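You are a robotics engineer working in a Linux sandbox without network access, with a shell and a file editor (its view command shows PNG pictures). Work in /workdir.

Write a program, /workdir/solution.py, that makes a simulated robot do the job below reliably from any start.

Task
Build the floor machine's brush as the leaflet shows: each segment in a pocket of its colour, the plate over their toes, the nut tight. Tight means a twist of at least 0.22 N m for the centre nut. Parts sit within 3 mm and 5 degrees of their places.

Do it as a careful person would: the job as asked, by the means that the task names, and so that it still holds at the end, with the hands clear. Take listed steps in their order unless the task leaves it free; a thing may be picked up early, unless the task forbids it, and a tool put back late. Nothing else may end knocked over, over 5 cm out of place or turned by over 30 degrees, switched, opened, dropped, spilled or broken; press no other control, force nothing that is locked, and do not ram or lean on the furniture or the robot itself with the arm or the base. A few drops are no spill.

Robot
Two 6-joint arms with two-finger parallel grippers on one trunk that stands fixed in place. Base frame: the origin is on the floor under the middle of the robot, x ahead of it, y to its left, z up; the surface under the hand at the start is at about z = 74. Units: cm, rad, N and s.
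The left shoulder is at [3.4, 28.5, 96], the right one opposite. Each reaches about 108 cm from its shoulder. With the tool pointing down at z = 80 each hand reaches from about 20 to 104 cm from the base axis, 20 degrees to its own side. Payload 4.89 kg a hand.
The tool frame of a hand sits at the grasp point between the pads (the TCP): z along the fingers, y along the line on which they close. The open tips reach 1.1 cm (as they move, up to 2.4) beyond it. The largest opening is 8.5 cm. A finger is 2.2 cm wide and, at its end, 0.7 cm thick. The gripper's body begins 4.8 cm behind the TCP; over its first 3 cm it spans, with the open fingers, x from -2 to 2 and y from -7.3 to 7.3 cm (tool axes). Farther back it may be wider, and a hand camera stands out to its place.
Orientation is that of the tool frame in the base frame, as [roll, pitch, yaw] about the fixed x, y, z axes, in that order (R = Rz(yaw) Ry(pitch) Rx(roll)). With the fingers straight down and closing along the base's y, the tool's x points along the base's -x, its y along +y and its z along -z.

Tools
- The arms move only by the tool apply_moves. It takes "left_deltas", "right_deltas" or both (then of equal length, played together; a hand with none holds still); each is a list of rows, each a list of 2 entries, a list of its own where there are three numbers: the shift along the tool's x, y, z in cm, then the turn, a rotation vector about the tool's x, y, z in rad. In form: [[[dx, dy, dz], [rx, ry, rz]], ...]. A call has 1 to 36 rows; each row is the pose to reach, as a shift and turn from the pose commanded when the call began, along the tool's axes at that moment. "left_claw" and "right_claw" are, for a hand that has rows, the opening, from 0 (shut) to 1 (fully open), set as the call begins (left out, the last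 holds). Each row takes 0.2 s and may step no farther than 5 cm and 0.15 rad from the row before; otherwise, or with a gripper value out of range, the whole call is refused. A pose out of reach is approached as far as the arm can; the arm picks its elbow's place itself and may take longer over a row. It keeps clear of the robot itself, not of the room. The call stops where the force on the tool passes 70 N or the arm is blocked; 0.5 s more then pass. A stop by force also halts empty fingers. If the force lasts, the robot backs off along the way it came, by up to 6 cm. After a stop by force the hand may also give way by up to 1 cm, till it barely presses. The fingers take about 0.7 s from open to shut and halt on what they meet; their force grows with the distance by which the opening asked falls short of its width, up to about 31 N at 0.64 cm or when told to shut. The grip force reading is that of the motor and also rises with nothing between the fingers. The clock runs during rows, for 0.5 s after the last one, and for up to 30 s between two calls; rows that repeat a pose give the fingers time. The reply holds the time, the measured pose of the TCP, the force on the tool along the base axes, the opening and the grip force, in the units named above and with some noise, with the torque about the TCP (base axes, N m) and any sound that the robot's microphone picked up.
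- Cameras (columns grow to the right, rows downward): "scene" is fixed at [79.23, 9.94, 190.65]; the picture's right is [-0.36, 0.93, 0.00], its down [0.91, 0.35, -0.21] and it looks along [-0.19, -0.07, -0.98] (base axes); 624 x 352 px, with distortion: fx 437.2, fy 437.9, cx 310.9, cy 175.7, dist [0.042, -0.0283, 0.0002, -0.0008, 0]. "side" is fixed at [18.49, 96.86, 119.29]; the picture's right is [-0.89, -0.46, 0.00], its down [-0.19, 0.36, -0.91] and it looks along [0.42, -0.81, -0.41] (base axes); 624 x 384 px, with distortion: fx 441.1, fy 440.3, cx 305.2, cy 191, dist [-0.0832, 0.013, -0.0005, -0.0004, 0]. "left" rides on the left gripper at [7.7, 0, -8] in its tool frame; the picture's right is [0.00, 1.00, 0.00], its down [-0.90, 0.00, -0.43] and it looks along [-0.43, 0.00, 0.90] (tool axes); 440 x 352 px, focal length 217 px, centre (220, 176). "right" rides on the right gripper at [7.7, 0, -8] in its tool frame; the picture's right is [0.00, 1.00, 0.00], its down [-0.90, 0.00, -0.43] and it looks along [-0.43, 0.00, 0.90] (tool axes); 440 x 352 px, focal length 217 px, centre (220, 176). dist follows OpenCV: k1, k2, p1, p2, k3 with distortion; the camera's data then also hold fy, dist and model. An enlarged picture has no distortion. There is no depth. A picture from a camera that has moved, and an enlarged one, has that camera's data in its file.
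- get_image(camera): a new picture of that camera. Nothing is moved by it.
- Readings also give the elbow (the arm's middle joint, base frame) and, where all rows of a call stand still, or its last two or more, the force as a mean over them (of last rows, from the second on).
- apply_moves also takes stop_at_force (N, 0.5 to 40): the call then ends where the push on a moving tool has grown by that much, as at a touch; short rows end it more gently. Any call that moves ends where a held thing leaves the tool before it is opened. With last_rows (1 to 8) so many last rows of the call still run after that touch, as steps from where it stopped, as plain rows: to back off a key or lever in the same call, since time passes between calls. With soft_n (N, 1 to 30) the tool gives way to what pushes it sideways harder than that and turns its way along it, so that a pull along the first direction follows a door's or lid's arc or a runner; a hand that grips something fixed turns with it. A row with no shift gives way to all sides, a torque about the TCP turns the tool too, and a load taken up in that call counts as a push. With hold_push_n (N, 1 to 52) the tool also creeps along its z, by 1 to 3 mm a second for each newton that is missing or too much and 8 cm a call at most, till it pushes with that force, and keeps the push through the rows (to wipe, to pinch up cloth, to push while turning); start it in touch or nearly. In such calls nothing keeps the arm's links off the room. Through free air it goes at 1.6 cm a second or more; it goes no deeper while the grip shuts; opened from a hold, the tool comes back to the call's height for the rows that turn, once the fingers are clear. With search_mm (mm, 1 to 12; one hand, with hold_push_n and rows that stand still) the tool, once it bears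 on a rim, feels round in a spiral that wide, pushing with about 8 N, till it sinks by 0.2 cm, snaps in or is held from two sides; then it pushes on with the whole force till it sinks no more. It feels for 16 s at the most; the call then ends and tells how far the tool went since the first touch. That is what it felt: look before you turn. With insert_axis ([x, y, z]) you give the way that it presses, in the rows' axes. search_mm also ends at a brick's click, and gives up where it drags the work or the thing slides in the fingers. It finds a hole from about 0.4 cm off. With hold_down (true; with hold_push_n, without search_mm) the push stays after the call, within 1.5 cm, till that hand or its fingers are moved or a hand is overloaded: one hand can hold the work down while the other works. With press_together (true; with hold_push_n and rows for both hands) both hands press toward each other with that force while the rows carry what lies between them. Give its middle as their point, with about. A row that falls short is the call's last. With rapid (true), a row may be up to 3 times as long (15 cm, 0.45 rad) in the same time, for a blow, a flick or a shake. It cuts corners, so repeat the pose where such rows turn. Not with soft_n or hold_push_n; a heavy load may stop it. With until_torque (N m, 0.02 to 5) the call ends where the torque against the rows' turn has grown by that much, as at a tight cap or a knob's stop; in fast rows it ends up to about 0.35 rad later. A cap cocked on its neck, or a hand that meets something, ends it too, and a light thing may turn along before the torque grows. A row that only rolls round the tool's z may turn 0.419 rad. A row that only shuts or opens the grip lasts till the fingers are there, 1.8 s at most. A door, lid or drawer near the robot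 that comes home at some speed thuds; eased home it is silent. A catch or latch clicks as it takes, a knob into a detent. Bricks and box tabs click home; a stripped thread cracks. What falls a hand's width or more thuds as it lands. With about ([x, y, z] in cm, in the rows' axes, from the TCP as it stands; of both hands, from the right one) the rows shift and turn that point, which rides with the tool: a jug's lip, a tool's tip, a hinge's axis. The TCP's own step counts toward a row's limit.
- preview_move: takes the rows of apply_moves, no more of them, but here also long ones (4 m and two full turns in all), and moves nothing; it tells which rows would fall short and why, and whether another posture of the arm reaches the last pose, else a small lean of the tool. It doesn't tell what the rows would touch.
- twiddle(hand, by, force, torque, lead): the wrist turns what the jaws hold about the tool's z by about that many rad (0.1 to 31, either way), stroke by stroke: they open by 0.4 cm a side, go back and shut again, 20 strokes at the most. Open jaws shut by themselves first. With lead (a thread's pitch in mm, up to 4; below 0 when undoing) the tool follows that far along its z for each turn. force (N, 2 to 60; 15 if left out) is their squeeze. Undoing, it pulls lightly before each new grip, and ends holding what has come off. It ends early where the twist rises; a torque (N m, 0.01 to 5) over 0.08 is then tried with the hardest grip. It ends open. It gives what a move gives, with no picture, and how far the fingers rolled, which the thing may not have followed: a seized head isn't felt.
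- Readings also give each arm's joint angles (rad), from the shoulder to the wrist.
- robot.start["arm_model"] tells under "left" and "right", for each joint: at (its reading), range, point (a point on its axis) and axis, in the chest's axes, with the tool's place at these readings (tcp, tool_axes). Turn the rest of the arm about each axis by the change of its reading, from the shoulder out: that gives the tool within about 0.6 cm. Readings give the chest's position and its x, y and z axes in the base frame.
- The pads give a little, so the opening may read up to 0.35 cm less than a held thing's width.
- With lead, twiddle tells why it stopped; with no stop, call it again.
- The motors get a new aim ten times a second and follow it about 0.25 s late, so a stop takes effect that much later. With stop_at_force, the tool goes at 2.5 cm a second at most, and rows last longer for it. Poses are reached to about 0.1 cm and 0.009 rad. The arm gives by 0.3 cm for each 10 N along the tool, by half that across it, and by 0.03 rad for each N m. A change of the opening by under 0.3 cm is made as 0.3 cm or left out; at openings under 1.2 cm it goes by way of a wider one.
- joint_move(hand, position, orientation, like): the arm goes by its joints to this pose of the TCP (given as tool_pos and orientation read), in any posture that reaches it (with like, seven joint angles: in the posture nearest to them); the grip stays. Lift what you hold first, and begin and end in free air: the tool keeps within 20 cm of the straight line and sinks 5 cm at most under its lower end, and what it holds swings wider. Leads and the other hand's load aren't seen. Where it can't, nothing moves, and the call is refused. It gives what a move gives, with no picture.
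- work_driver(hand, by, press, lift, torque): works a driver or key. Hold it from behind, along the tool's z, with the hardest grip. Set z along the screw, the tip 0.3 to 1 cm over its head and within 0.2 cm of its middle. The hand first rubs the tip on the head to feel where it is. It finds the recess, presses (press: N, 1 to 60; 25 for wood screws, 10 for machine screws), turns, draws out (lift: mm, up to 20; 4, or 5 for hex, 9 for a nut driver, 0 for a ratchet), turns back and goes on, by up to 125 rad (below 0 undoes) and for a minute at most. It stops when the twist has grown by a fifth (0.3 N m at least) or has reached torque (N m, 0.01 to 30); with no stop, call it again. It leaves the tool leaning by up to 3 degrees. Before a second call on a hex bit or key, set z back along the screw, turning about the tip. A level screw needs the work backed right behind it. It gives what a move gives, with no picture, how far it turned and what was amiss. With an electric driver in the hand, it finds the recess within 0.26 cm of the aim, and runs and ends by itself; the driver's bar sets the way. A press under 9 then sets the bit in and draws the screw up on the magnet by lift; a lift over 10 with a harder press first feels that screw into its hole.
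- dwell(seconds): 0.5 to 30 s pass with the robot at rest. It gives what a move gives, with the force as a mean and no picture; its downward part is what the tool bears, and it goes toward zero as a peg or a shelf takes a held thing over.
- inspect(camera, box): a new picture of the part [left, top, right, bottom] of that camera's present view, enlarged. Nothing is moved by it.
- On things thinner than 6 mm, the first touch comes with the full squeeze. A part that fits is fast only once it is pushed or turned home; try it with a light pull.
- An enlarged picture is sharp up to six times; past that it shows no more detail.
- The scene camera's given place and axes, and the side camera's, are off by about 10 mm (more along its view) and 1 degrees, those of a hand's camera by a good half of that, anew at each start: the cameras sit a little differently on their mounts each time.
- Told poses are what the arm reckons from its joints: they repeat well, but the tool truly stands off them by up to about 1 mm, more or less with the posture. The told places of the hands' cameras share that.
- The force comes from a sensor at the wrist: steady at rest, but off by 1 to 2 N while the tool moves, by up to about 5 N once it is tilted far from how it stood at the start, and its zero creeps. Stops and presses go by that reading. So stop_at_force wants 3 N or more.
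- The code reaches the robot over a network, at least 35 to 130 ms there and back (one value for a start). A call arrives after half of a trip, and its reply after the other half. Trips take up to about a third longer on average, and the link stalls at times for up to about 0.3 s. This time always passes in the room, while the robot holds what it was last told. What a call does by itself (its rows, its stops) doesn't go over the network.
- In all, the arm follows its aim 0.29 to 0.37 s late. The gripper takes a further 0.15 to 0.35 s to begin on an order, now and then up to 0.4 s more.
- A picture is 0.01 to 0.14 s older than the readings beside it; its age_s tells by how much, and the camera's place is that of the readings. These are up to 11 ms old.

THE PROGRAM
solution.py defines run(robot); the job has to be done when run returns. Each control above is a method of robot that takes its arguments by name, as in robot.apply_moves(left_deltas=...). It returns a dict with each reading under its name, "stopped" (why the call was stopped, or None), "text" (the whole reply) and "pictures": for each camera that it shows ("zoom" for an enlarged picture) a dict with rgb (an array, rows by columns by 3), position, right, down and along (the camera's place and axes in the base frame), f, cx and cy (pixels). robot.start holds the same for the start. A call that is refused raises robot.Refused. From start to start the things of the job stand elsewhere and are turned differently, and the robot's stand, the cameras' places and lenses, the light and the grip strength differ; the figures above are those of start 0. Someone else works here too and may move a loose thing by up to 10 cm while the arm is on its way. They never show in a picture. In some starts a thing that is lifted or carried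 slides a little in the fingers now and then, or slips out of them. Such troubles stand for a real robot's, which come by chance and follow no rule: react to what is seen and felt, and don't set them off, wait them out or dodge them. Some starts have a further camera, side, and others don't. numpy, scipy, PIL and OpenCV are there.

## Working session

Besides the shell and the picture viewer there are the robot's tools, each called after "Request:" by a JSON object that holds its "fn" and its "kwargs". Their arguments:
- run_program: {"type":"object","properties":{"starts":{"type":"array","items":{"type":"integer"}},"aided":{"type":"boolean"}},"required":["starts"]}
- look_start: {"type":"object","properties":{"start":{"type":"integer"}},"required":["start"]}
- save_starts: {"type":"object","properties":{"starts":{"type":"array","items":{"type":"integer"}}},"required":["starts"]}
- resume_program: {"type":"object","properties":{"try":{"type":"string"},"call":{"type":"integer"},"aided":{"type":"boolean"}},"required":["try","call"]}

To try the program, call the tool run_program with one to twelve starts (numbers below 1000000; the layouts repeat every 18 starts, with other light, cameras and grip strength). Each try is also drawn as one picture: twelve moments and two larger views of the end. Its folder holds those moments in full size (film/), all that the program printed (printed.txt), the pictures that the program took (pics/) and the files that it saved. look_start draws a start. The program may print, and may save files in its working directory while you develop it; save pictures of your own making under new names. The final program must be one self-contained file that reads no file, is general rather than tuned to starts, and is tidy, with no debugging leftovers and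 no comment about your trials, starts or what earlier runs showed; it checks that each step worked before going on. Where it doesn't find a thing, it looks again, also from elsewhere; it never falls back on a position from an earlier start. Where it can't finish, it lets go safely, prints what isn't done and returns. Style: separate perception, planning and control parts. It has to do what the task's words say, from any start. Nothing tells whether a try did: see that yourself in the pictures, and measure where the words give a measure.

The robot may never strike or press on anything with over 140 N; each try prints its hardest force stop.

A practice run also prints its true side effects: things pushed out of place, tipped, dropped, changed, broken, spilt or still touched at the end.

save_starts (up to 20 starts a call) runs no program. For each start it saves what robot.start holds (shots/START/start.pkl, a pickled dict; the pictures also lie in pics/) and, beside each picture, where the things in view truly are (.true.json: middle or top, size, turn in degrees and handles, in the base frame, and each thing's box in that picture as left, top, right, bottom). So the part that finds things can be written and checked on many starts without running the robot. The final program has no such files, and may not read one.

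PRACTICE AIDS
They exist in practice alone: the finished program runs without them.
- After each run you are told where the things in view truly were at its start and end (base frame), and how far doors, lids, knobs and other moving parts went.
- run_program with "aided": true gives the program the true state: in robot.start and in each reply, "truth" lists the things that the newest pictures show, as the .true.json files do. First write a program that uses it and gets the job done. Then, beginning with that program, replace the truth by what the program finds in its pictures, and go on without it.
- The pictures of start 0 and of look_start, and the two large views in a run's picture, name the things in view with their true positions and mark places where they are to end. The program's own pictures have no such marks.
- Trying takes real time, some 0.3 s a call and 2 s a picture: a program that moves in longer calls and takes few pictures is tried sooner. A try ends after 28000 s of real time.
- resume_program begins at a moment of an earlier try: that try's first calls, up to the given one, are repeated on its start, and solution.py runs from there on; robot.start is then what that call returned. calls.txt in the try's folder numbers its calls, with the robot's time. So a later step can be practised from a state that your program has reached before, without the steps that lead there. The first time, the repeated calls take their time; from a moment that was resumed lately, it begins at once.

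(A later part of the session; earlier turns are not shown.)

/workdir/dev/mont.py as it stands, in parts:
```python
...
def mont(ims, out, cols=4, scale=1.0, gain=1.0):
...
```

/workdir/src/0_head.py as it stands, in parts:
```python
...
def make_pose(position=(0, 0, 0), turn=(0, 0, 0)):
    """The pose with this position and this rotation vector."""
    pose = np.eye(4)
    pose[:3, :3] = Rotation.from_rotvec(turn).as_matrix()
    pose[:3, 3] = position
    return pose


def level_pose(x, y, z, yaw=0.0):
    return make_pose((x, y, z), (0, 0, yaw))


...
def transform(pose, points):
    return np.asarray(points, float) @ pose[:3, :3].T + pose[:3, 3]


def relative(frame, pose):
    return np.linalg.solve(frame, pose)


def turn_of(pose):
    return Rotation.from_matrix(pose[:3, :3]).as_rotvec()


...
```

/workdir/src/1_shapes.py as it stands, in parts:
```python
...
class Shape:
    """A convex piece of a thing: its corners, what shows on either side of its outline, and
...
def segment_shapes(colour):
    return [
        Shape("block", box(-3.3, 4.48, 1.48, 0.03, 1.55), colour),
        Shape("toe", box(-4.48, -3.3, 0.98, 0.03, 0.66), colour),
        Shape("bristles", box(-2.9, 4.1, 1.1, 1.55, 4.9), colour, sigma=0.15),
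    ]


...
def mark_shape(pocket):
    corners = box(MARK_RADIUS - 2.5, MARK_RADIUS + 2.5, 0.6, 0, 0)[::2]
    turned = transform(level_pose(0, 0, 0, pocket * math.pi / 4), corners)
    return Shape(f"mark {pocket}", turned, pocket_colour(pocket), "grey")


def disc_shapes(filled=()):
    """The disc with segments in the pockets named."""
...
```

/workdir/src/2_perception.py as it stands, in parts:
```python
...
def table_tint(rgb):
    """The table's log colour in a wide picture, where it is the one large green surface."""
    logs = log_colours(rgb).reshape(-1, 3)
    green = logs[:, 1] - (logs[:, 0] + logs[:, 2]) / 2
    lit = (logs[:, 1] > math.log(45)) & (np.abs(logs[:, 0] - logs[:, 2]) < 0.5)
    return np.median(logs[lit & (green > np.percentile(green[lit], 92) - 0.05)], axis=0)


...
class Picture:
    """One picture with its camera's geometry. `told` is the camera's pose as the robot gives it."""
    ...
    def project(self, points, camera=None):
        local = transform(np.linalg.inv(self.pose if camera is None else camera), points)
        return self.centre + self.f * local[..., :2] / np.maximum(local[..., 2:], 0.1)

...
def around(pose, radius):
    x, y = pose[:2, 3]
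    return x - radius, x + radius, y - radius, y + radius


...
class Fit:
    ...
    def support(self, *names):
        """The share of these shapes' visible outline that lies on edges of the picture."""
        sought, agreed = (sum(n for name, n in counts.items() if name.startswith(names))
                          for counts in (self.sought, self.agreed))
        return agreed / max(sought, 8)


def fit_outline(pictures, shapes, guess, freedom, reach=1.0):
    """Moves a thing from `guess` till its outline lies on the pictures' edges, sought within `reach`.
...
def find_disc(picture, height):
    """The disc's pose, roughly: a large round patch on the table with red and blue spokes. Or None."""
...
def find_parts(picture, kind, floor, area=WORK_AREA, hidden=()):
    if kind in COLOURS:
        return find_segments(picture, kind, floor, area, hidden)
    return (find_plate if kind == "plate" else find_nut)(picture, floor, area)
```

```bash
cd /workdir && python -c "
import pickle,numpy as np,json,glob
np.set_printoptions(precision=3,suppress=True,linewidth=170)
s=pickle.load(open('shots/0/start.pkl','rb'))
print(list(s.keys()))
print(json.dumps(s['arm_model'],default=lambda a:np.round(a,3).tolist())[:3000])
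for c,p in s['pictures'].items(): print(c,{k:(v if k!='rgb' else v.shape) for k,v in p.items()})
for i in range(18):
    T={}
    for f in glob.glob(f'shots/{i}/pics/*.true.json'):
        for t in json.load(open(f))['things']: T[(t['name'],tuple(t['centre']))]=t
    s=pickle.load(open(f'shots/{i}/start.pkl','rb'))
    print(i,list(s['pictures']),np.round(s['left_tool_pos']),np.round(s['right_tool_pos']),s['chest position'])
    print('   ',' '.join(f\"{t['name'].split()[-1][:4]}({t['centre'][0]:.0f},{t['centre'][1]:.0f},{t['yaw']:.0f})\" for t in T.values()))
print(T.popitem())
"; cat runs/007_start0/printed.txt | cut -c1-600 | head -30
```

```text
['stopped', 'text', 'time', 'left_tool_pos', 'left_orientation', 'left_wrist_force', 'left_moment', 'left_width', 'left_finger_force', 'left_joint angles', 'left_elbow', 'right_tool_pos', 'right_orientation', 'right_wrist_force', 'right_moment', 'right_width', 'right_finger_force', 'right_joint angles', 'right_elbow', 'chest position', 'chest axes', 'pictures', 'arm_model']
{"left": {"at": [0.19234, 0.04625, 0.0, 1.75545, 1.8017, 1.57027, 0.19286], "range": [[-2.96706, 2.96706], [-1.65806, 1.95477], [0.0, 0.0], [0.03491, 2.86234], [-1.15192, 4.76475], [-2.96706, 2.96706], [-3.05433, 3.05433]], "point": [[6.0, 42.0, 0.0], [3.36, 28.45, 0.0], [3.36, 28.45, 0.0], [7.8, 40.94, 42.45], [45.25, 33.64, 33.48], [42.83, 21.18, 33.48], [52.64, 19.26, 23.48]], "axis": [[0.0, 0.0, -1.0], [0.1911, 0.9816, 0.0], [0.0, 0.0, 0.0], [0.1911, 0.9816, 0.0], [-0.1911, -0.9816, 0.0], [0.9816, -0.1911, -0.0001], [0.0001, 0.0004, 1.0]], "slides": [false, false, false, false, false, false, false], "tcp": [52.64, 19.26, 9.28], "tool_axes": [[-1.0, -0.0005, 0.0001], [-0.0005, 1.0, -0.0004], [-0.0001, -0.0004, -1.0]]}, "right": {"at": [0.04695, 0.03805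, 0.0, 1.92527, 1.96367, 1.57167, 0.0466], "range": [[-2.96706, 2.96706], [-1.65806, 1.95477], [0.0, 0.0], [0.03491, 2.86234], [-1.15192, 4.76475], [-2.96706, 2.96706], [-3.05433, 3.05433]], "point": [[6.0, -42.0, 0.0], [5.35, -28.22, 0.0], [5.35, -28.22, 0.0], [7.58, -41.23, 42.47], [43.76, -39.53, 27.47], [43.16, -26.84, 27.47], [53.16, -26.38, 17.48]], "axis": [[0.0, 0.0, 1.0], [-0.0469, 0.9989, 0.0], [0.0, 0.0, 0.0], [-0.0469, 0.9989, 0.0], [0.0469, -0.9989, 0.0], [-0.9989, -0.0469, -0.0004], [0.0004, -0.0008, -1.0]], "slides": [false, false, false, false, false, false, false], "tcp": [53.16, -26.39, 3.27], "tool_axes": [[-1.0, -0.0003, -0.0004], [-0.0003, 1.0, -0.0008], [0.0004, -0.0008, -1.0]]}}
scene {'position': array([ 79.23,   9.94, 190.65]), 'right': array([-0.361,  0.933,  0.   ]), 'down': array([ 0.912,  0.353, -0.208]), 'along': array([-0.194, -0.075, -0.978]), 'f': 437.2, 'cx': 310.9, 'cy': 175.7, 'fy': 437.9, 'dist': array([ 0.042, -0.028,  0.   , -0.001,  0.   ]), 'model': 'radial', 'age_s': 0.086, 'rgb': (352, 624, 3)}
right {'position': array([ 45.43, -26.28, 107.22]), 'right': array([-0.,  1., -0.]), 'down': array([0.902, 0.   , 0.431]), 'along': array([ 0.431, -0.   , -0.902]), 'f': 217.4, 'cx': 220.0, 'cy': 176.0, 'age_s': 0.043, 'rgb': (352, 440, 3)}
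left {'position': array([ 44.98,  19.33, 113.22]), 'right': array([0., 1., 0.]), 'down': array([ 0.903, -0.   ,  0.43 ]), 'along': array([ 0.43 ,  0.   , -0.903]), 'f': 217.4, 'cx': 220.0, 'cy': 176.0, 'age_s': 0.036, 'rgb': (352, 440, 3)}
side {'position': array([ 18.49,  96.86, 119.29]), 'right': array([-0.887, -0.462,  0.   ]), 'down': array([-0.187,  0.36 , -0.914]), 'along': array([ 0.422, -0.811, -0.406]), 'f': 441.1, 'cx': 305.2, 'cy': 191.0, 'fy': 440.3, 'dist': array([-0.083,  0.013, -0.001, -0.   ,  0.   ]), 'model': 'radial', 'age_s': 0.092, 'rgb': (384, 624, 3)}
0 ['scene', 'right', 'left', 'side'] [ 53.  19. 105.] [ 53. -26.  99.] [0.0, -0.0, 95.98]
    disc(55,8,3) segm(75,48,-81) segm(70,39,3) segm(48,-31,60) segm(74,30,-105) segm(51,-11,-169) segm(68,-43,119) segm(57,31,-31) segm(77,-31,-113) plat(59,53,55) nut(66,-17,-38) leaf(86,-3,-86)
1 ['scene', 'right', 'left', 'side'] [ 54.  16. 100.] [ 61. -39. 107.] [-0.02, 0.01, 95.99]
    disc(62,-4,1) segm(47,19,76) segm(90,36,170) segm(54,-30,-142) segm(74,21,180) segm(69,-23,1) segm(67,-53,176) segm(64,28,96) segm(72,-42,13) plat(88,19,19) nut(67,-31,94)
2 ['scene', 'right', 'left', 'side'] [ 55.  12. 107.] [ 60. -24. 109.] [-0.0, -0.02, 96.0]
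    disc(77,0,-88) segm(100,26,-111) segm(87,35,-137) segm(70,-42,-99) segm(70,45,83) segm(61,-22,171) segm(101,-36,78) segm(75,34,25) segm(82,-37,-12) plat(70,23,159) nut(67,-58,-147)
3 ['scene', 'right', 'left', 'side'] [ 59.   8. 102.] [ 60. -37. 108.] [-0.02, 0.01, 96.01]
    disc(66,-9,-90) segm(58,12,-22) segm(51,24,48) segm(85,-41,26) segm(63,28,-117) segm(64,-28,170) segm(71,-45,90) segm(79,37,-178) segm(76,-61,40) plat(82,26,-150) nut(56,-42,50) leaf(93,-11,-90)
4 ['scene', 'right', 'left', 'side'] [68. 25. 99.] [ 62. -23. 106.] [0.0, -0.0, 96.0]
    disc(76,6,-90) segm(83,45,-78) segm(67,30,124) segm(86,-14,145) segm(94,45,-154) segm(63,-17,168) segm(63,-38,-85) segm(67,45,-34) segm(81,-30,96) plat(84,29,114) nut(100,-21,-179) leaf(103,6,-90)
5 ['scene', 'right', 'left', 'side'] [ 52.  20. 103.] [ 58. -23. 104.] [-0.01, 0.03, 95.99]
    disc(78,6,81) segm(75,46,1) segm(86,50,-82) segm(87,-30,-31) segm(67,25,-2) segm(79,-18,142) segm(64,-27,104) segm(76,58,173) segm(69,-37,152) plat(93,34,51) nut(88,-20,-52)
6 ['scene', 'right', 'left', 'side'] [ 64.   5. 100.] [ 68. -44.  99.] [0.0, -0.02, 96.0]
    disc(56,-12,-80) segm(40,20,-87) segm(58,25,-15) segm(74,-58,162) segm(57,14,-156) segm(47,-35,-113) segm(56,-43,81) segm(74,35,-45) segm(75,-39,74) plat(72,13,90) nut(68,-44,68) leaf(88,-9,-90)
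7 ['scene', 'right', 'left', 'side'] [ 54.  13. 107.] [ 54. -43. 107.] [-0.0, 0.01, 95.99]
    disc(76,-9,-90) segm(64,12,131) segm(78,21,123) segm(78,-38,-21) segm(75,11,-157) segm(75,-29,-142) segm(89,-53,-93) segm(78,35,-44) segm(69,-48,65) plat(93,22,-132) nut(88,-35,161)
8 ['scene', 'right', 'left', 'side'] [ 61.  30. 105.] [ 57. -23.  99.] [-0.01, -0.0, 95.99]
    disc(59,8,-83) segm(48,29,-16) segm(50,42,-155) segm(45,-19,-8) segm(48,52,-33) segm(70,-13,139) segm(68,-42,57) segm(61,57,22) segm(62,-30,98) plat(74,40,90) nut(84,-23,-91) leaf(87,12,-88)
9 ['scene', 'right', 'left', 'side'] [ 53.  18. 100.] [ 60. -44. 106.] [0.02, 0.0, 96.0]
    disc(51,-7,0) segm(72,7,1) segm(76,34,-90) segm(64,-37,-66) segm(56,18,149) segm(71,-17,169) segm(57,-46,-7) segm(68,41,15) segm(84,-32,21) plat(72,20,-2) nut(50,-31,35) leaf(88,-4,-90)
10 ['scene', 'right', 'left', 'side'] [ 67.  40. 102.] [ 53. -19. 101.] [0.0, 0.0, 95.99]
    disc(71,7,82) segm(76,43,100) segm(53,38,-68) segm(90,-38,-89) segm(78,32,80) segm(66,-36,-158) segm(76,-21,-61) segm(69,45,91) segm(99,-25,-109) plat(97,40,116) nut(88,-14,61)
11 ['scene', 'right', 'left', 'side'] [64.  7. 98.] [ 58. -47. 104.] [0.03, -0.02, 96.0]
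    disc(65,-22,-92) segm(67,0,135) segm(63,21,64) segm(64,-60,40) segm(71,41,19) segm(78,-45,-43) segm(66,-52,-8) segm(70,27,-94) segm(66,-43,-25) plat(81,20,147) nut(51,-48,172) leaf(91,-11,-91)
12 ['scene', 'right', 'left', 'side'] [ 53.  18. 102.] [ 49. -28. 107.] [-0.0, -0.01, 95.98]
    disc(61,3,-118) segm(66,28,18) segm(66,39,141) segm(43,-30,-127) segm(49,33,-83) segm(78,-28,164) segm(57,-34,-119) segm(73,48,179) segm(66,-42,120) plat(82,36,133) nut(88,-25,27) leaf(91,5,-91)
13 ['scene', 'right', 'left', 'side'] [ 59.  25. 100.] [ 63. -27. 103.] [-0.0, 0.01, 96.0]
    disc(63,-2,-177) segm(71,23,169) segm(70,51,-56) segm(58,-43,-89) segm(48,21,-92) segm(68,-24,115) segm(94,-36,-69) segm(83,43,-15) segm(84,-34,132) plat(84,26,-90) nut(88,-25,50)
14 ['scene', 'right', 'left', 'side'] [ 62.  18. 100.] [ 67. -32. 103.] [0.0, -0.01, 95.99]
    disc(62,4,84) segm(69,23,-4) segm(88,39,-132) segm(65,-20,-96) segm(58,31,0) segm(47,-32,62) segm(75,-39,104) segm(68,47,77) segm(79,-24,38) plat(84,26,-90) nut(82,-40,-110) leaf(98,1,-90)
15 ['scene', 'right', 'left', 'side'] [ 61.  19. 103.] [ 56. -28. 104.] [0.01, -0.0, 96.0]
    disc(48,-2,-3) segm(72,37,9) segm(50,38,-171) segm(59,-32,6) segm(50,22,-140) segm(48,-29,124) segm(70,-44,37) segm(61,45,-8) segm(84,-29,45) plat(72,25,-89) nut(72,-14,-142) leaf(88,1,-90)
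16 ['scene', 'right', 'left', 'side'] [ 55.  12. 109.] [ 53. -34. 106.] [-0.02, -0.0, 96.01]
    disc(62,-12,-67) segm(79,42,179) segm(56,47,-170) segm(71,-36,-177) segm(75,34,163) segm(80,-49,28) segm(68,-59,-138) segm(74,21,-165) segm(83,-38,34) plat(90,29,-103) nut(57,-45,163)
17 ['scene', 'right', 'left', 'side'] [ 60.  14. 103.] [ 59. -29. 101.] [0.01, 0.01, 95.99]
    disc(58,-3,94) segm(71,41,-176) segm(82,42,-99) segm(60,-26,74) segm(80,10,126) segm(81,-44,-125) segm(73,-45,77) segm(55,28,139) segm(65,-41,-40) plat(82,23,-89) nut(80,-18,-21)
(('centre nut', (79.5, -17.5, 74.8)), {'name': 'centre nut', 'centre': [79.5, -17.5, 74.8], 'size': [3.8, 3.8, 1.6], 'yaw': -21.0, 'tilt': 0, 'foot_top_z': [74.0, 75.6], 'box': [55, 212, 78, 230]})
   TEXT ['fingers rolled: 6.283', 'strokes: 4']
    {'tool_pos': [54.94, 7.73, 81.16], 'orientation': [-3.138, 0.003, -3.136], 'wrist_force': [0.3, 1.2, 0.4], 'mean force': [0.35, 1.22, 0.48], 'moment': [-0.18, 0.06, 0.0], 'width': 5.56, 'finger_force': 0.1, 'joint angles': [0.602, 0.689, 0.0, 1.522, 2.211, 1.574, 0.597]} 178.9 None
TRUTH [([55.0, 7.7, 79.2], -36.0, 0, [78.4, 80.0])]
TRUTH [([55.0, 7.7, 76.5], 3.0, 0, [74.0, 79.1])]
   TEXT ['fingers rolled: 6.283', 'strokes: 4']
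    {'tool_pos': [54.91, 7.73, 81.01], 'orientation': [3.138, 0.005, -3.137], 'wrist_force': [0.5, 1.9, 1.2], 'mean force': [0.51, 2.02, 1.06], 'moment': [-0.28, 0.08, 0.01], 'width': 5.56, 'finger_force': 0.1, 'joint angles': [0.6, 0.689, 0.0, 1.529, 2.224, 1.571, 0.595]} 209.5 None
TRUTH [([55.0, 7.7, 79.1], -36.0, 0, [78.3, 79.9])]
TRUTH [([55.0, 7.7, 76.5], 3.0, 0, [74.0, 79.1])]
   TEXT ['fingers rolled: 17.802', 'strokes: 7']
    {'tool_pos': [54.99, 7.67, 80.54], 'orientation': [-3.134, 0.007, 1.056], 'wrist_force': [-0.4, 0.7, 0.0], 'mean force': [-0.43, 0.76, 0.12], 'moment': [-0.11, -0.05, 0.0], 'width': 5.64, 'finger_force': 0.0, 'joint angles': [0.597, 0.702, 0.0, 1.517, 2.208, 1.567, 2.684]} 275.9 None
TRUTH [([55.0, 7.7, 78.7], 26.0, 0, [77.9, 79.5])]
TRUTH [([55.0, 7.7, 76.5], 3.0, 0, [74.0, 79.1])]
['stopped', 'text', 'time', 'left_tool_pos', 'left_orientation', 'left_wrist_force', 'left_mean force', 'left_moment', 'left_width', 'left_finger_force', 'left_joint angles', 'left_elbow', 'right_tool_pos', 'right_orientation', 'right_wrist_force', 'right_mean force', 'right_moment', 'right_width', 'right_finger_force', 'right_joint angles', 'right_elbow', 'chest position', 'chest axes', 'fingers rolled', 'strokes', 'truth', 'pictures']
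   TEXT ['fingers rolled: 10.524', 'strokes: 6', 'stopped: the twist at the wrist rose to the torque asked for']
    {'tool_pos': [54.94, 7.68, 80.52], 'orientation': [3.135, -0.003, -2.632], 'wrist_force': [-0.1, 1.1, -0.4], 'mean force': [-0.09, 1.08, -0.37], 'moment': [-0.15, 0.01, 0.01], 'width': 5.52, 'finger_force': 0.2, 'joint angles': [0.597, 0.698, 0.0, 1.525, 2.22, 1.564, 0.087]} 337.4 the twist at the wrist rose to the torque asked for
TRUTH [([55.0, 7.7, 78.5], 140.0, 0, [77.7, 79.3])]
TRUTH [([55.0, 7.7, 76.5], 3.0, 0, [74.0, 79.1])]
['stopped', 'text', 'time', 'left_tool_pos', 'left_orientation', 'left_wrist_force', 'left_mean force', 'left_moment', 'left_width', 'left_finger_force', 'left_joint angles', 'left_elbow', 'right_tool_pos', 'right_orientation', 'right_wrist_force', 'right_mean force', 'right_moment', 'right_width', 'right_finger_force', 'right_joint angles', 'right_elbow', 'chest position', 'chest axes', 'fingers rolled', 'strokes', 'truth', 'pictures']
   TEXT ['fingers rolled: 0.0', 'strokes: 2', 'stopped: the twist at the wrist rose to the torque asked for']
    {'tool_pos': [54.93, 7.68, 80.54], 'orientation': [3.136, -0.004, -2.665], 'wrist_force': [0.1, 0.6, 0.3], 'mean force': [-0.11, 0.61, 0.28], 'moment': [-0.1, 0.02, 0.02], 'width': 5.32, 'finger_force': 0.0, 'joint angles': [0.597, 0.698, 0.0, 1.525, 2.22, 1.566, 0.12]} 351.1 the twist at the wrist rose to the torque asked for
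TRUTH [([55.0, 7.7, 78.5], 139.0, 0, [77.7, 79.3])]
TRUTH [([55.0, 7.7, 76.5], 3.0, 0, [74.0, 79.1])]
['stopped', 'text', 'time', 'left_tool_pos', 'left_orientation', 'left_wrist_force', 'left_mean force', 'left_moment', 'left_width', 'left_finger_force', 'left_joint angles', 'left_elbow', 'right_tool_pos', 'right_orientation', 'right_wrist_force', 'right_mean force', 'right_moment', 'right_width', 'right_finger_force', 'right_joint angles', 'right_elbow', 'chest position', 'chest axes', 'fingers rolled', 'strokes', 'truth', 'pictures']
```

View /workdir/start0/pics/000_scene.png

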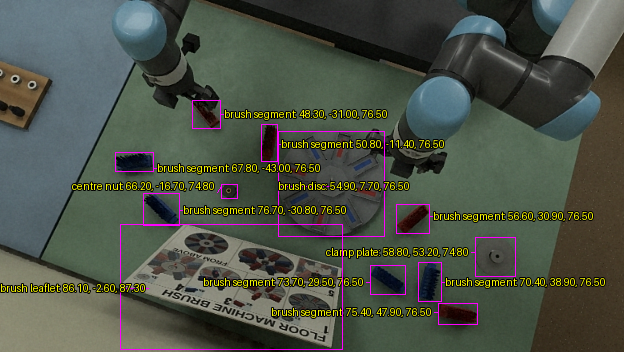

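View /workdir/start0/pics/000_side.png

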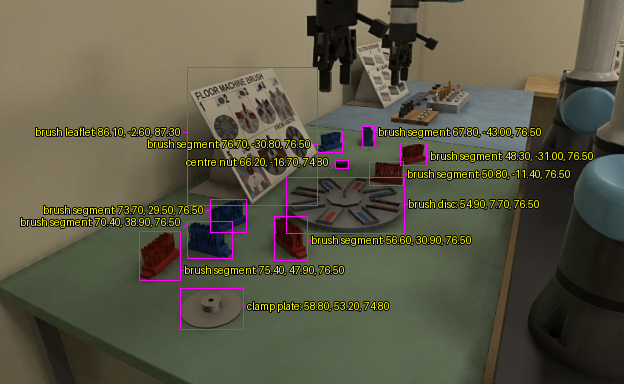

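```bash
cd /workdir && python -c "
import pickle,sys,numpy as np
sys.path.insert(0,'dev'); from mont import mont
np.set_printoptions(precision=2,suppress=True,linewidth=170)
ims=[]
for r in ('003','004','006'):
    L=pickle.load(open(f'runs/{r}_start0/log.pkl','rb'))
    for k,l in enumerate(L):
        print(r,k,l['tag'],l['cam'],l['pose'][l['cam']][0] if l['cam'] in l['pose'] else '',round(l['pic']['f']))
        if r!='003': ims.append(l['pic']['rgb'])
mont(ims,'view/m.png',cols=5,scale=0.8,gain=1.5)
"; cat dev/e2.py dev/e4.py
```

```text
003 0 disc left [53.03  7.7  96.78] 217
003 1 disczoom left [53.03  7.7  96.78] 435
003 2 disc left [55.25  8.3  95.05] 217
003 3 disczoom left [55.25  8.3  95.05] 435
003 4 disc left [53.42  9.63 98.75] 217
003 5 disczoom left [53.42  9.63 98.75] 435
003 6 disc left [50.69  6.41 92.44] 217
003 7 disczoom left [50.69  6.41 92.44] 435
003 8 disc left [55.03  7.46 96.94] 217
003 9 disczoom left [55.03  7.46 96.94] 435
003 10 disc left [58.01 11.88 94.27] 217
003 11 disczoom left [58.01 11.88 94.27] 435
003 12 disc left [ 57.47   6.29 109.68] 217
003 13 disczoom left [ 57.47   6.29 109.68] 435
003 14 leaf left [ 66.91  -2.62 108.96] 217
003 15 leafz left [ 66.91  -2.62 108.96] 683
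003 16 leafz left [ 66.91  -2.62 108.96] 683
003 17 leafz left [ 66.91  -2.62 108.96] 683
003 18 leafz left [ 66.91  -2.62 108.96] 683
003 19 seg left [55.12 31.92 87.81] 736
003 20 seg left [55.68 29.36 87.86] 736
003 21 seg left [52.83 24.69 85.56] 736
003 22 seg left [59.88 31.41 87.59] 736
003 23 seg left [59.28 35.41 86.75] 736
003 24 plate left [62.17 53.1  86.49] 736
003 25 plate left [51.52 53.2  84.51] 736
003 26 plate left [58.68 51.45 86.84] 736
003 27 nut right [ 69.61 -16.79  84.52] 1275
003 28 nut right [ 60.57 -16.6   83.35] 1275
003 29 nut right [ 65.67 -17.51  85.16] 1275
004 0 pocket left [47.8   9.91 84.81] 736
004 1 pocket left [43.8   4.14 84.6 ] 736
004 2 stud left [49.27  7.75 85.73] 957
004 3 pre left [57.09 30.61 86.  ] 217
004 4 held left [57.01 30.58 77.12] 217
004 5 held left [57.   30.72 85.98] 217
004 6 held left [54.4  16.89 85.99] 217
004 7 held left [54.47 16.85 79.38] 217
004 8 side side  2089
004 9 held left [54.49 16.85 79.3 ] 217
004 10 side side  2089
004 11 after left [54.41 16.97 87.99] 217
004 12 pre left [75.44 47.5  86.12] 217
004 13 held left [75.43 47.45 77.16] 217
004 14 held left [75.47 47.47 85.96] 217
004 15 held left [45.58  7.28 86.21] 217
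004 16 held left [45.83  7.24 79.38] 217
004 17 side side  2089
004 18 held left [45.97  7.22 78.56] 217
004 19 side side  2089
004 20 after left [45.8   7.23 88.  ] 217
006 0 held left [58.82 53.22 76.9 ] 217
006 1 held left [58.83 53.22 87.97] 217
006 2 held left [54.94  7.66 83.98] 217
006 3 held left [54.95  7.68 82.35] 217
006 4 held left [54.93  7.7  81.97] 217
006 5 after left [54.97  7.72 88.02] 217
006 6 held right [ 66.3  -16.69  76.71] 217
006 7 held right [55.01  7.77 82.48] 217
006 8 held right [54.99  7.73 81.28] 217
006 9 side side  2089
def run(robot):
    b=Bot(robot); pi=math.pi
    for w in (1.0,0.55,0.36,0.1):
        b.go('left',[42,30,77.5],down(pi),claw=w,hold=4)
        rep=b.go('left',[42,30,74.5],step=0.15,stop_at_force=4)
    print(rep['text'])
    b.go('left',[42,30,90],claw=0.6)
    D=np.array([54.95,7.75,75.3]); dy=math.radians(3.3)
    for pitch in (0.43,-0.3):
        b.look_at('left',D+[-9*math.cos(dy),-9*math.sin(dy),0],20,pi+dy+0.9,pitch); b.go('left',*b.pose('left'),hold=1)
        rep=b.call('get_image',camera='left'); print({k:v for k,v in rep.items() if k!='pictures'})
        b.snap('left','pocket',[155,124,285,228])
    b.look_at('left',D+[0,0,2],20,pi,-0.5);b.go('left',*b.pose('left'),hold=1); b.snap('left','stud',[170,136,270,216])
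    b.go('left',[50,30,90],down(pi))
    for S,a,k,flip in (([56.6,30.9],-31,2,1),([75.4,47.9],-81,4,0)):
        a=math.radians(a); u=np.array([math.cos(a),math.sin(a),0])
        G=np.array([S[0],S[1],0])+0.5*u
        R=down(a+pi*flip)
        b.go('left',G+[0,0,86],R,claw=0.6,hold=1); b.snap('left','pre')
        b.go('left',G+[0,0,77.1],R,hold=1);b.go('left',G+[0,0,77.1],R,hold=1)
        rep=b.go('left',G+[0,0,77.1],R,claw=0,hold=4)
        b.snap('left','held')
        b.go('left',G+[0,0,86],R,hold=3)
        b.snap('left','held'); print([t for t in b.last['truth'] if t['centre'][2]>77 and 'seg' in t['name']])
        pa=dy+k*pi/4; u=np.array([math.cos(pa),math.sin(pa),0]); R2=down(pa+pi*flip)
        T=np.array([D[0],D[1],0])+9.15*u
        b.go('left',T+[0,0,86],R2,hold=1)
        b.snap('left','held'); print([t for t in b.last['truth'] if t['centre'][2]>77 and 'seg' in t['name']])
        b.go('left',T+[0,0,79.6],R2,hold=1); b.go('left',T+[0,0,79.4],R2,hold=1)
        b.snap('left','held'); b.snap('side','side',[280,160,410,240])
        rep=b.go('left',T+[0,0,77.6],R2,step=0.15,stop_at_force=5); print(rep['text'])
        b.snap('left','held'); b.snap('side','side',[280,160,410,240])
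        b.go('left',*b.pose('left'),claw=0.5,hold=4)
        b.go('left',T+[0,0,88],R2,hold=1); b.snap('left','after')
        print([t for t in b.last['truth'] if t['centre'][2]>77 and 'seg' in t['name']], T-0.5*u)
        b.go('left',[50,30,90],down(pi))
    b.save()
def run(robot):
    b=Bot2(robot); pi=math.pi
    D=np.array([54.95,7.75,0]); dy=math.radians(3.3)
    for S,a,k,flip in (([56.6,30.9],-31,2,1),):
        a=math.radians(a); u=np.array([math.cos(a),math.sin(a),0])
        G=np.array([S[0]+.05,S[1]+.05,0])+0.5*u
        R=down(a+pi*flip)
        b.go('left',G+[0,0,86],R,claw=0.6,hold=1)
        b.go('left',G+[0,0,77.25],R,hold=1)
        rep=b.go('left',None,claw=0,hold=4); gp=b.pose('left')[0]
        b.go('left',G+[0,0,86],R,hold=3)
        pa=dy+k*pi/4; u=np.array([math.cos(pa),math.sin(pa),0]); R2=down(pa+pi*flip); w=np.array([-u[1],u[0],0])
        T=D+9.0*u
        b.go('left',T+[0,0,86],R2,hold=1)
        b.quiet=True
        for du,dw in [(0,0),(.1,0),(.2,0),(.3,0),(-.1,0),(-.2,0),(-.3,0),(0,.1),(0,.2),(0,.3),(0,-.1),(0,-.2),(0,-.3),(0,0)]:
            Q=T+du*u+dw*w
            b.go('left',T+[0,0,81]+u*1+w*1,R2)
            b.go('left',Q+[0,0,80],R2,hold=1); p0=b.pose('left')[0]
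            rep=b.go('left',Q+[0,0,78],R2,step=0.15,stop_at_force=4); p=b.pose('left')[0]
            print(du,dw,'before',round((p0-T)@u,2),round((p0-T)@w,2),'after',round((p-T)@u,2),round((p-T)@w,2),'z',p[2],rep['left_wrist_force'])
            if (du,dw)!=(0,0) or rep['time']<20: b.go('left',Q+[0,0,80],R2)
        b.truth('seg',77)
        b.go('left',T+[0,0,p[2]+0.15],R2)
        for d in (u,-u,w,-w):
            rep=b.go('left',T+[0,0,p[2]+0.15]+0.6*d,R2,step=0.05,stop_at_force=3); q=b.pose('left')[0]
            print('slide',round((q-T)@u,2),round((q-T)@w,2),rep['stopped'] is not None,rep['left_wrist_force']); b.truth('',76.45) if 0 else None
            b.go('left',T+[0,0,p[2]+0.15],R2)
        b.quiet=False
        b.go('left',None,claw=0.5,hold=4)
        b.go('left',T+[0,0,88],R2,hold=1); b.truth('seg',77); b.truth('disc')
    P=np.array([58.85,53.25,0])
    b.go('left',P+[0,0,88],down(pi),claw=0.65); b.go('left',P+[0,0,76.9],hold=1); b.go('left',None,claw=0,hold=4); b.snap('left','held')
    b.go('left',P+[0,0,88]);b.extra(b.call('dwell',seconds=1)); print(b.last['left_mean force']); b.snap('left','held')
    b.go('left',D+[0,0,88]); b.go('left',D+[0,0,84],hold=1); b.snap('left','held'); b.truth('plate')
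    b.go('left',D+[0,0,82.3],hold=1); b.snap('left','held')
    b.go('left',D+[0,0,78],step=0.15,stop_at_force=4); b.snap('left','held'); b.truth('plate')
    if b.pose('left')[0][2]>80:
        b.extra(b.go('left',None,hold=20,hold_push_n=8,search_mm=4)); b.truth('plate')
        b.go('left',b.cmd['left'][0]*[1,1,0]+[0,0,78],step=0.15,stop_at_force=4);b.truth('plate')
    b.go('left',None,claw=0.6,hold=4); b.go('left',D+[0,0,88]); b.snap('left','after'); b.truth('plate')
    b.go('left',[45,35,95])
    N=np.array([66.25,-16.65,0])
    b.go('right',N+[0,0,88],down(pi),claw=0.7); b.go('right',N+[0,0,76.7],hold=1); b.go('right',None,claw=0,hold=4); b.snap('right','held')
    b.go('right',N+[0,0,88]);b.extra(b.call('dwell',seconds=1)); print(b.last['right_mean force'])
    b.go('right',D+[0,0,88]); b.go('right',D+[0,0,82.5],hold=1); b.snap('right','held'); b.truth('nut')
    b.go('right',D+[0,0,79],step=0.15,stop_at_force=4); b.snap('right','held'); b.truth('nut')
    b.snap('side','side',[280,160,410,240])
    b.save()
```

View /workdir/view/m.png

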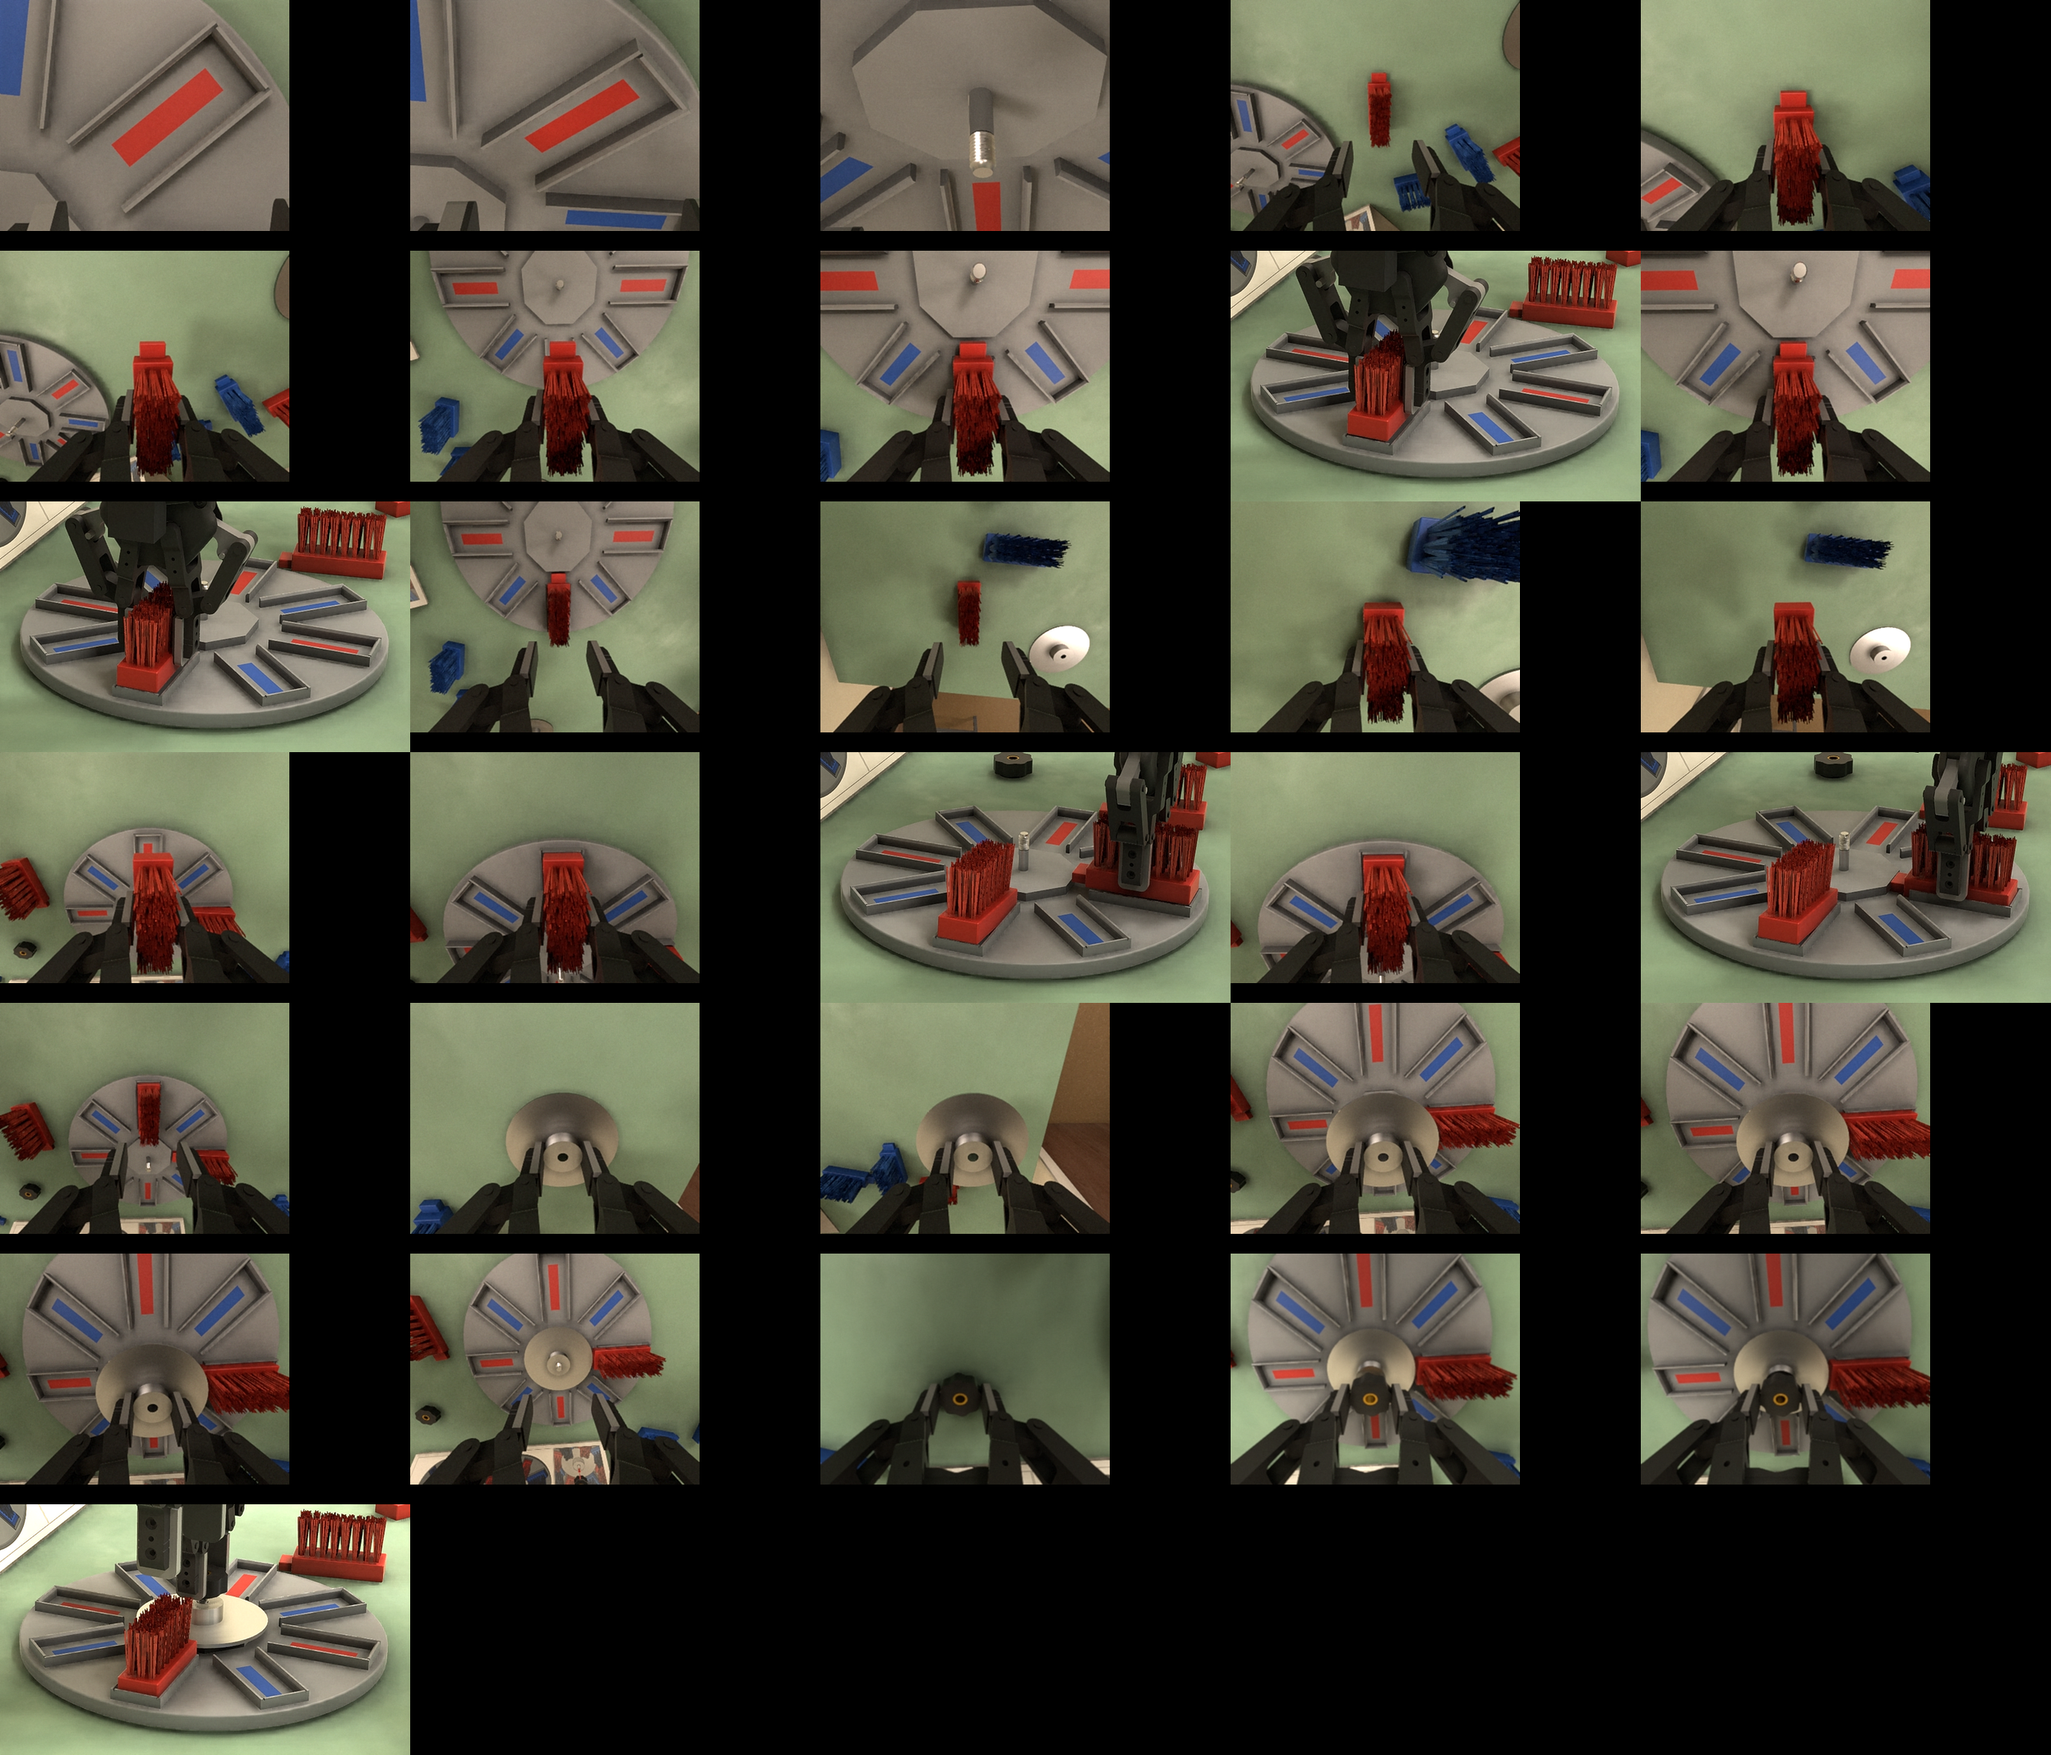

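```bash
cd /workdir && cat >> src/2_perception.py <<'EOF'


# ---- Measuring closely ----

def finger_shapes(opening):
    """The two fingers with their linkage, in the tool's frame."""
    pad, linkage = box(-1.25, 1.25, 0.6, -2.0, 2.4) + (0, 0.55, 0), box(-2, 2, 1.8, -5.5, -1.5) + (0, 1.9, 0)
    return [Shape("finger", (corners + (0, opening / 2, 0)) * (1, side, 1))
            for corners in (pad, linkage) for side in (-1, 1)]


def screens(shapes, pose, frame):
    """Copies of these shapes in another thing's frame, which only hide that thing."""
    return [Shape("screen", transform(relative(frame, pose), shape.corners), sigma=0.25) for shape in shapes]


def calibrate_camera(pictures, discs):
    """A hand camera's true pose in its told frame, from pictures of the empty disc and its rough pose in each.

    Returns that pose, the disc's pose, and the remaining misfit in pixels.
    """
    marks = np.array([mark_shape(pocket).corners.mean(axis=0) for pocket in POCKETS])
    sightings = []
    for picture, disc in zip(pictures, discs):
        fit = fit_outline([picture], disc_shapes(), disc, (2, 2, 2, 0.03, 0.03, 0.2), 1.0)
        fit = fit_outline([picture], disc_shapes()[1:], fit.pose, (1, 1, 1, 0.03, 0.03, 0.1), 0.3)
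        seen = marks[[fit.support(f"mark {pocket}") > 0.6 for pocket in POCKETS]]
        sightings.append((picture, seen, picture.project(transform(fit.pose, seen))))

    def unpack(values):
        return make_pose(values[:3], values[3:6]), discs[0] @ level_pose(*values[6:])

    def misses(values):
        mount, disc = unpack(values)
        errors = [(picture.project(transform(disc, seen), picture.told @ mount) - pixels).ravel()
                  for picture, seen, pixels in sightings]
        return np.concatenate([*errors, 0.3 * values[:3] / 0.6, 0.3 * values[3:6] / 0.01])

    result = least_squares(misses, np.zeros(10))
    enough = sum(len(seen) >= 4 for _, seen, _ in sightings) >= 4
    return (*unpack(result.x), float(np.std(result.fun)) if enough else math.inf)


def fit_held(picture, kind, guess, freedom, fingers=()):
    """Fits a part in the hand to what shows of it there: a segment's near end, the plate's hole, the nut's ring."""
    shapes = {"plate": [PLATE_HOLE], "nut": [NUT_RING]}.get(kind) or segment_shapes(kind)
    return fit_outline([picture], [*shapes, *fingers], guess, freedom, 0.5)
EOF
cat > dev/t_fine.py <<'EOF'
import pickle,sys,time
exec(''.join(open(f'src/{n}.py').read() for n in ('0_head','1_shapes','2_perception')))
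np.set_printoptions(precision=3, suppress=True, linewidth=160)
L=pickle.load(open('runs/003_start0/log.pkl','rb'))
s=pickle.load(open('shots/0/start.pkl','rb')); tint=table_tint(s['pictures']['left']['rgb'])
def tool(l):
    p,R=l['pose'][l['cam']]; T=np.eye(4); T[:3,:3]=R; T[:3,3]=p; return T
def show(T): return np.r_[T[:3,3],turn_of(T)]
t0=time.time()
P=[Picture(l['pic'],tint,np.eye(4)) for l in L if l['tag']=='disc']
D=[find_disc(p,75.4) for p in P]; print([show(d)[[0,1,5]] for d in D])
mount,disc,res=calibrate_camera(P,D); print(show(mount),show(disc),res,time.time()-t0)
for l in L:
    if l['tag'] in('seg','plate'):
        p=Picture(l['pic'],tint,mount); k='red' if l['tag']=='seg' else 'plate'
        t0=time.time(); print(l['tag'],[show(q.pose)[[0,1,5]] for q in find_parts(p,k,74,around(level_pose(56.6,30.9,74) if k=='red' else level_pose(58.8,53.2,74),12))],time.time()-t0)
L=pickle.load(open('runs/004_start0/log.pkl','rb'))
for i,l in enumerate(L):
    if l['cam']!='left': continue
    p=Picture(l['pic'],tint,mount); T=tool(l); toe=i<12
    if l['tag']=='pre':
        q=find_parts(p,'red',74,around(T,9)); print('pre',[show(a.pose)[[0,1,5]] for a in q],[(t['centre'],round(math.radians(t['yaw']),3)) for t in l['truth'] if 'seg' in t['name'] and np.hypot(*(T[:2,3]-t['centre'][:2]))<3])
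    if l['tag']=='held':
        g=make_pose((0.5 if toe else -0.5,0,3.13))@make_pose(turn=(0,math.pi,0) if toe else (math.pi,0,0))
        fing=screens(finger_shapes(3),T,T@g)
        out=[]
        for fr in ((1,.2,0,0,0,0),(1,.2,.5,0,0,0),(1,.2,.5,0,.2,0)):
            f=fit_held(p,'red',T@g,fr,fing); out.append(show(relative(T@g,f.pose))[[0,1,2,4]])
        print(i,'held',*out,round(f.support('block','toe'),2),f.sought)
        if np.hypot(*(T[:2,3]-disc[:2,3]))<12:
            f=fit_outline([p],disc_shapes({2} if not toe else ())+screens(finger_shapes(3),T,disc)+screens(segment_shapes('red'),T@g,disc),disc,(1,1,0,0,0,.1),.8)
            print('     disc',show(f.pose)[[0,1,5]],[round(f.support(n),2) for n in ('mark','rim','block','toe')])
L=pickle.load(open('runs/006_start0/log.pkl','rb'))
for i,l in enumerate(L[:5]):
    p=Picture(l['pic'],tint,mount); T=tool(l); g=make_pose((0,0,2.9),(math.pi,0,0))
    for fr in ((1,.2,0,0,0,0),(1,.2,.5,0,0,0)):
        f=fit_held(p,'plate',T@g,fr); print('plate',show(relative(T@g,f.pose))[:3],f.support('hole'),end=' ')
    print()
EOF
python dev/t_fine.py
```

```text
[array([55.25 ,  8.5  ,  0.069]), array([54.5  ,  8.   ,  0.069]), array([54.   ,  7.5  ,  0.068]), array([55.25 ,  8.25 ,  0.069]), array([55.5  ,  7.75 ,  0.068]), array([55.25,  7.  ,  0.07]), array([55.5  ,  8.   ,  0.069])]
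[-0.675 -0.27  -0.09   0.004  0.003  0.004] [54.971  7.78  75.325  0.     0.     0.065] 0.12699170365712625 1.2996044158935547
seg [array([56.633, 30.953, -0.527])] 0.056769371032714844
seg [array([56.667, 30.974, -0.524])] 0.06988167762756348
seg [array([56.662, 30.964, -0.522])] 0.0682830810546875
seg [array([56.619, 30.983, -0.526])] 0.05554389953613281
seg [array([56.639, 31.031, -0.521])] 0.06334495544433594
plate [array([58.803, 53.266,  0.   ])] 0.021803617477416992
plate [array([58.997, 53.275,  0.   ])] 0.020926475524902344
plate [array([58.87 , 53.253,  0.   ])] 0.021493911743164062
pre [array([56.649, 30.987, -0.523])] [([56.6, 30.9, 76.5], -0.541)]
4 held [0.056 0.03  0.    0.   ] [ 0.056  0.03  -0.     0.   ] [ 0.033  0.028 -0.032  0.026] 0.98 {'block': 30, 'toe': 31, 'bristles': 62}
5 held [0.104 0.029 0.    0.   ] [ 0.134  0.033 -0.104  0.   ] [ 0.149  0.034 -0.072 -0.021] 0.98 {'block': 30, 'toe': 31, 'bristles': 65}
6 held [ 0.11  -0.049  0.    -0.   ] [ 0.119 -0.048 -0.031 -0.   ] [ 0.102 -0.049 -0.061  0.02 ] 1.0 {'block': 31, 'toe': 31, 'bristles': 63}
     disc [55.052  7.742  0.065] [0.97, 0.64, 0.0, 0.0]
7 held [ 0.085 -0.125  0.    -0.   ] [ 0.032 -0.139  0.191 -0.   ] [-0.021 -0.144  0.084  0.059] 0.92 {'block': 32, 'toe': 32, 'bristles': 61}
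     disc [55.046  7.712  0.064] [0.9, 0.2, 0.0, 0.0]
9 held [ 0.099 -0.094  0.     0.   ] [ 0.048 -0.106  0.183  0.   ] [-0.007 -0.11   0.076  0.06 ] 0.91 {'block': 32, 'toe': 32, 'bristles': 61}
     disc [55.031  7.718  0.064] [0.96, 0.28, 0.0, 0.0]
pre [array([75.537, 48.06 , -1.409])] [([75.4, 47.9, 76.5], -1.414)]
13 held [0.003 0.102 0.    0.   ] [0.006 0.102 0.009 0.   ] [ 0.027  0.103 -0.086 -0.032] 1.0 {'block': 48, 'bristles': 63}
14 held [0.022 0.054 0.    0.   ] [-0.058  0.067 -0.224  0.   ] [-0.079  0.065 -0.136  0.035] 1.0 {'block': 46, 'bristles': 66}
15 held [ 0.04  -0.057  0.    -0.   ] [ 0.022 -0.057 -0.055 -0.   ] [ 0.023 -0.057 -0.062 -0.003] 0.85 {'block': 48, 'bristles': 66}
     disc [54.958  7.838  0.067] [0.98, 0.9, 0.12, 0.0]
16 held [ 0.12   0.028  0.    -0.   ] [ 0.207  0.016  0.264 -0.   ] [ 0.238  0.017  0.074 -0.056] 1.0 {'block': 50, 'bristles': 63}
     disc [55.03   7.79   0.064] [0.96, 0.7, 0.0, 0.0]
18 held [-0.068  0.061  0.    -0.   ] [ 0.11   0.018  0.484 -0.   ] [ 0.158  0.021  0.089 -0.102] 0.94 {'block': 50, 'bristles': 57}
     disc [55.051  7.746  0.061] [0.92, 0.57, 0.0, 0.0]
plate [ 0.034 -0.076  0.   ] 1.0 plate [ 0.046 -0.074  0.015] 1.0 
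plate [ 0.021 -0.081 -0.   ] 1.0 plate [-0.071 -0.089 -0.108] 1.0 
plate [-0.001 -0.075  0.   ] 1.0 plate [-0.048 -0.079 -0.054] 1.0 
plate [ 0.029 -0.042  0.   ] 1.0 plate [ 0.027 -0.042 -0.003] 1.0 
plate [-0.009 -0.075  0.   ] 1.0 plate [ 0.003 -0.074  0.013] 1.0 
```

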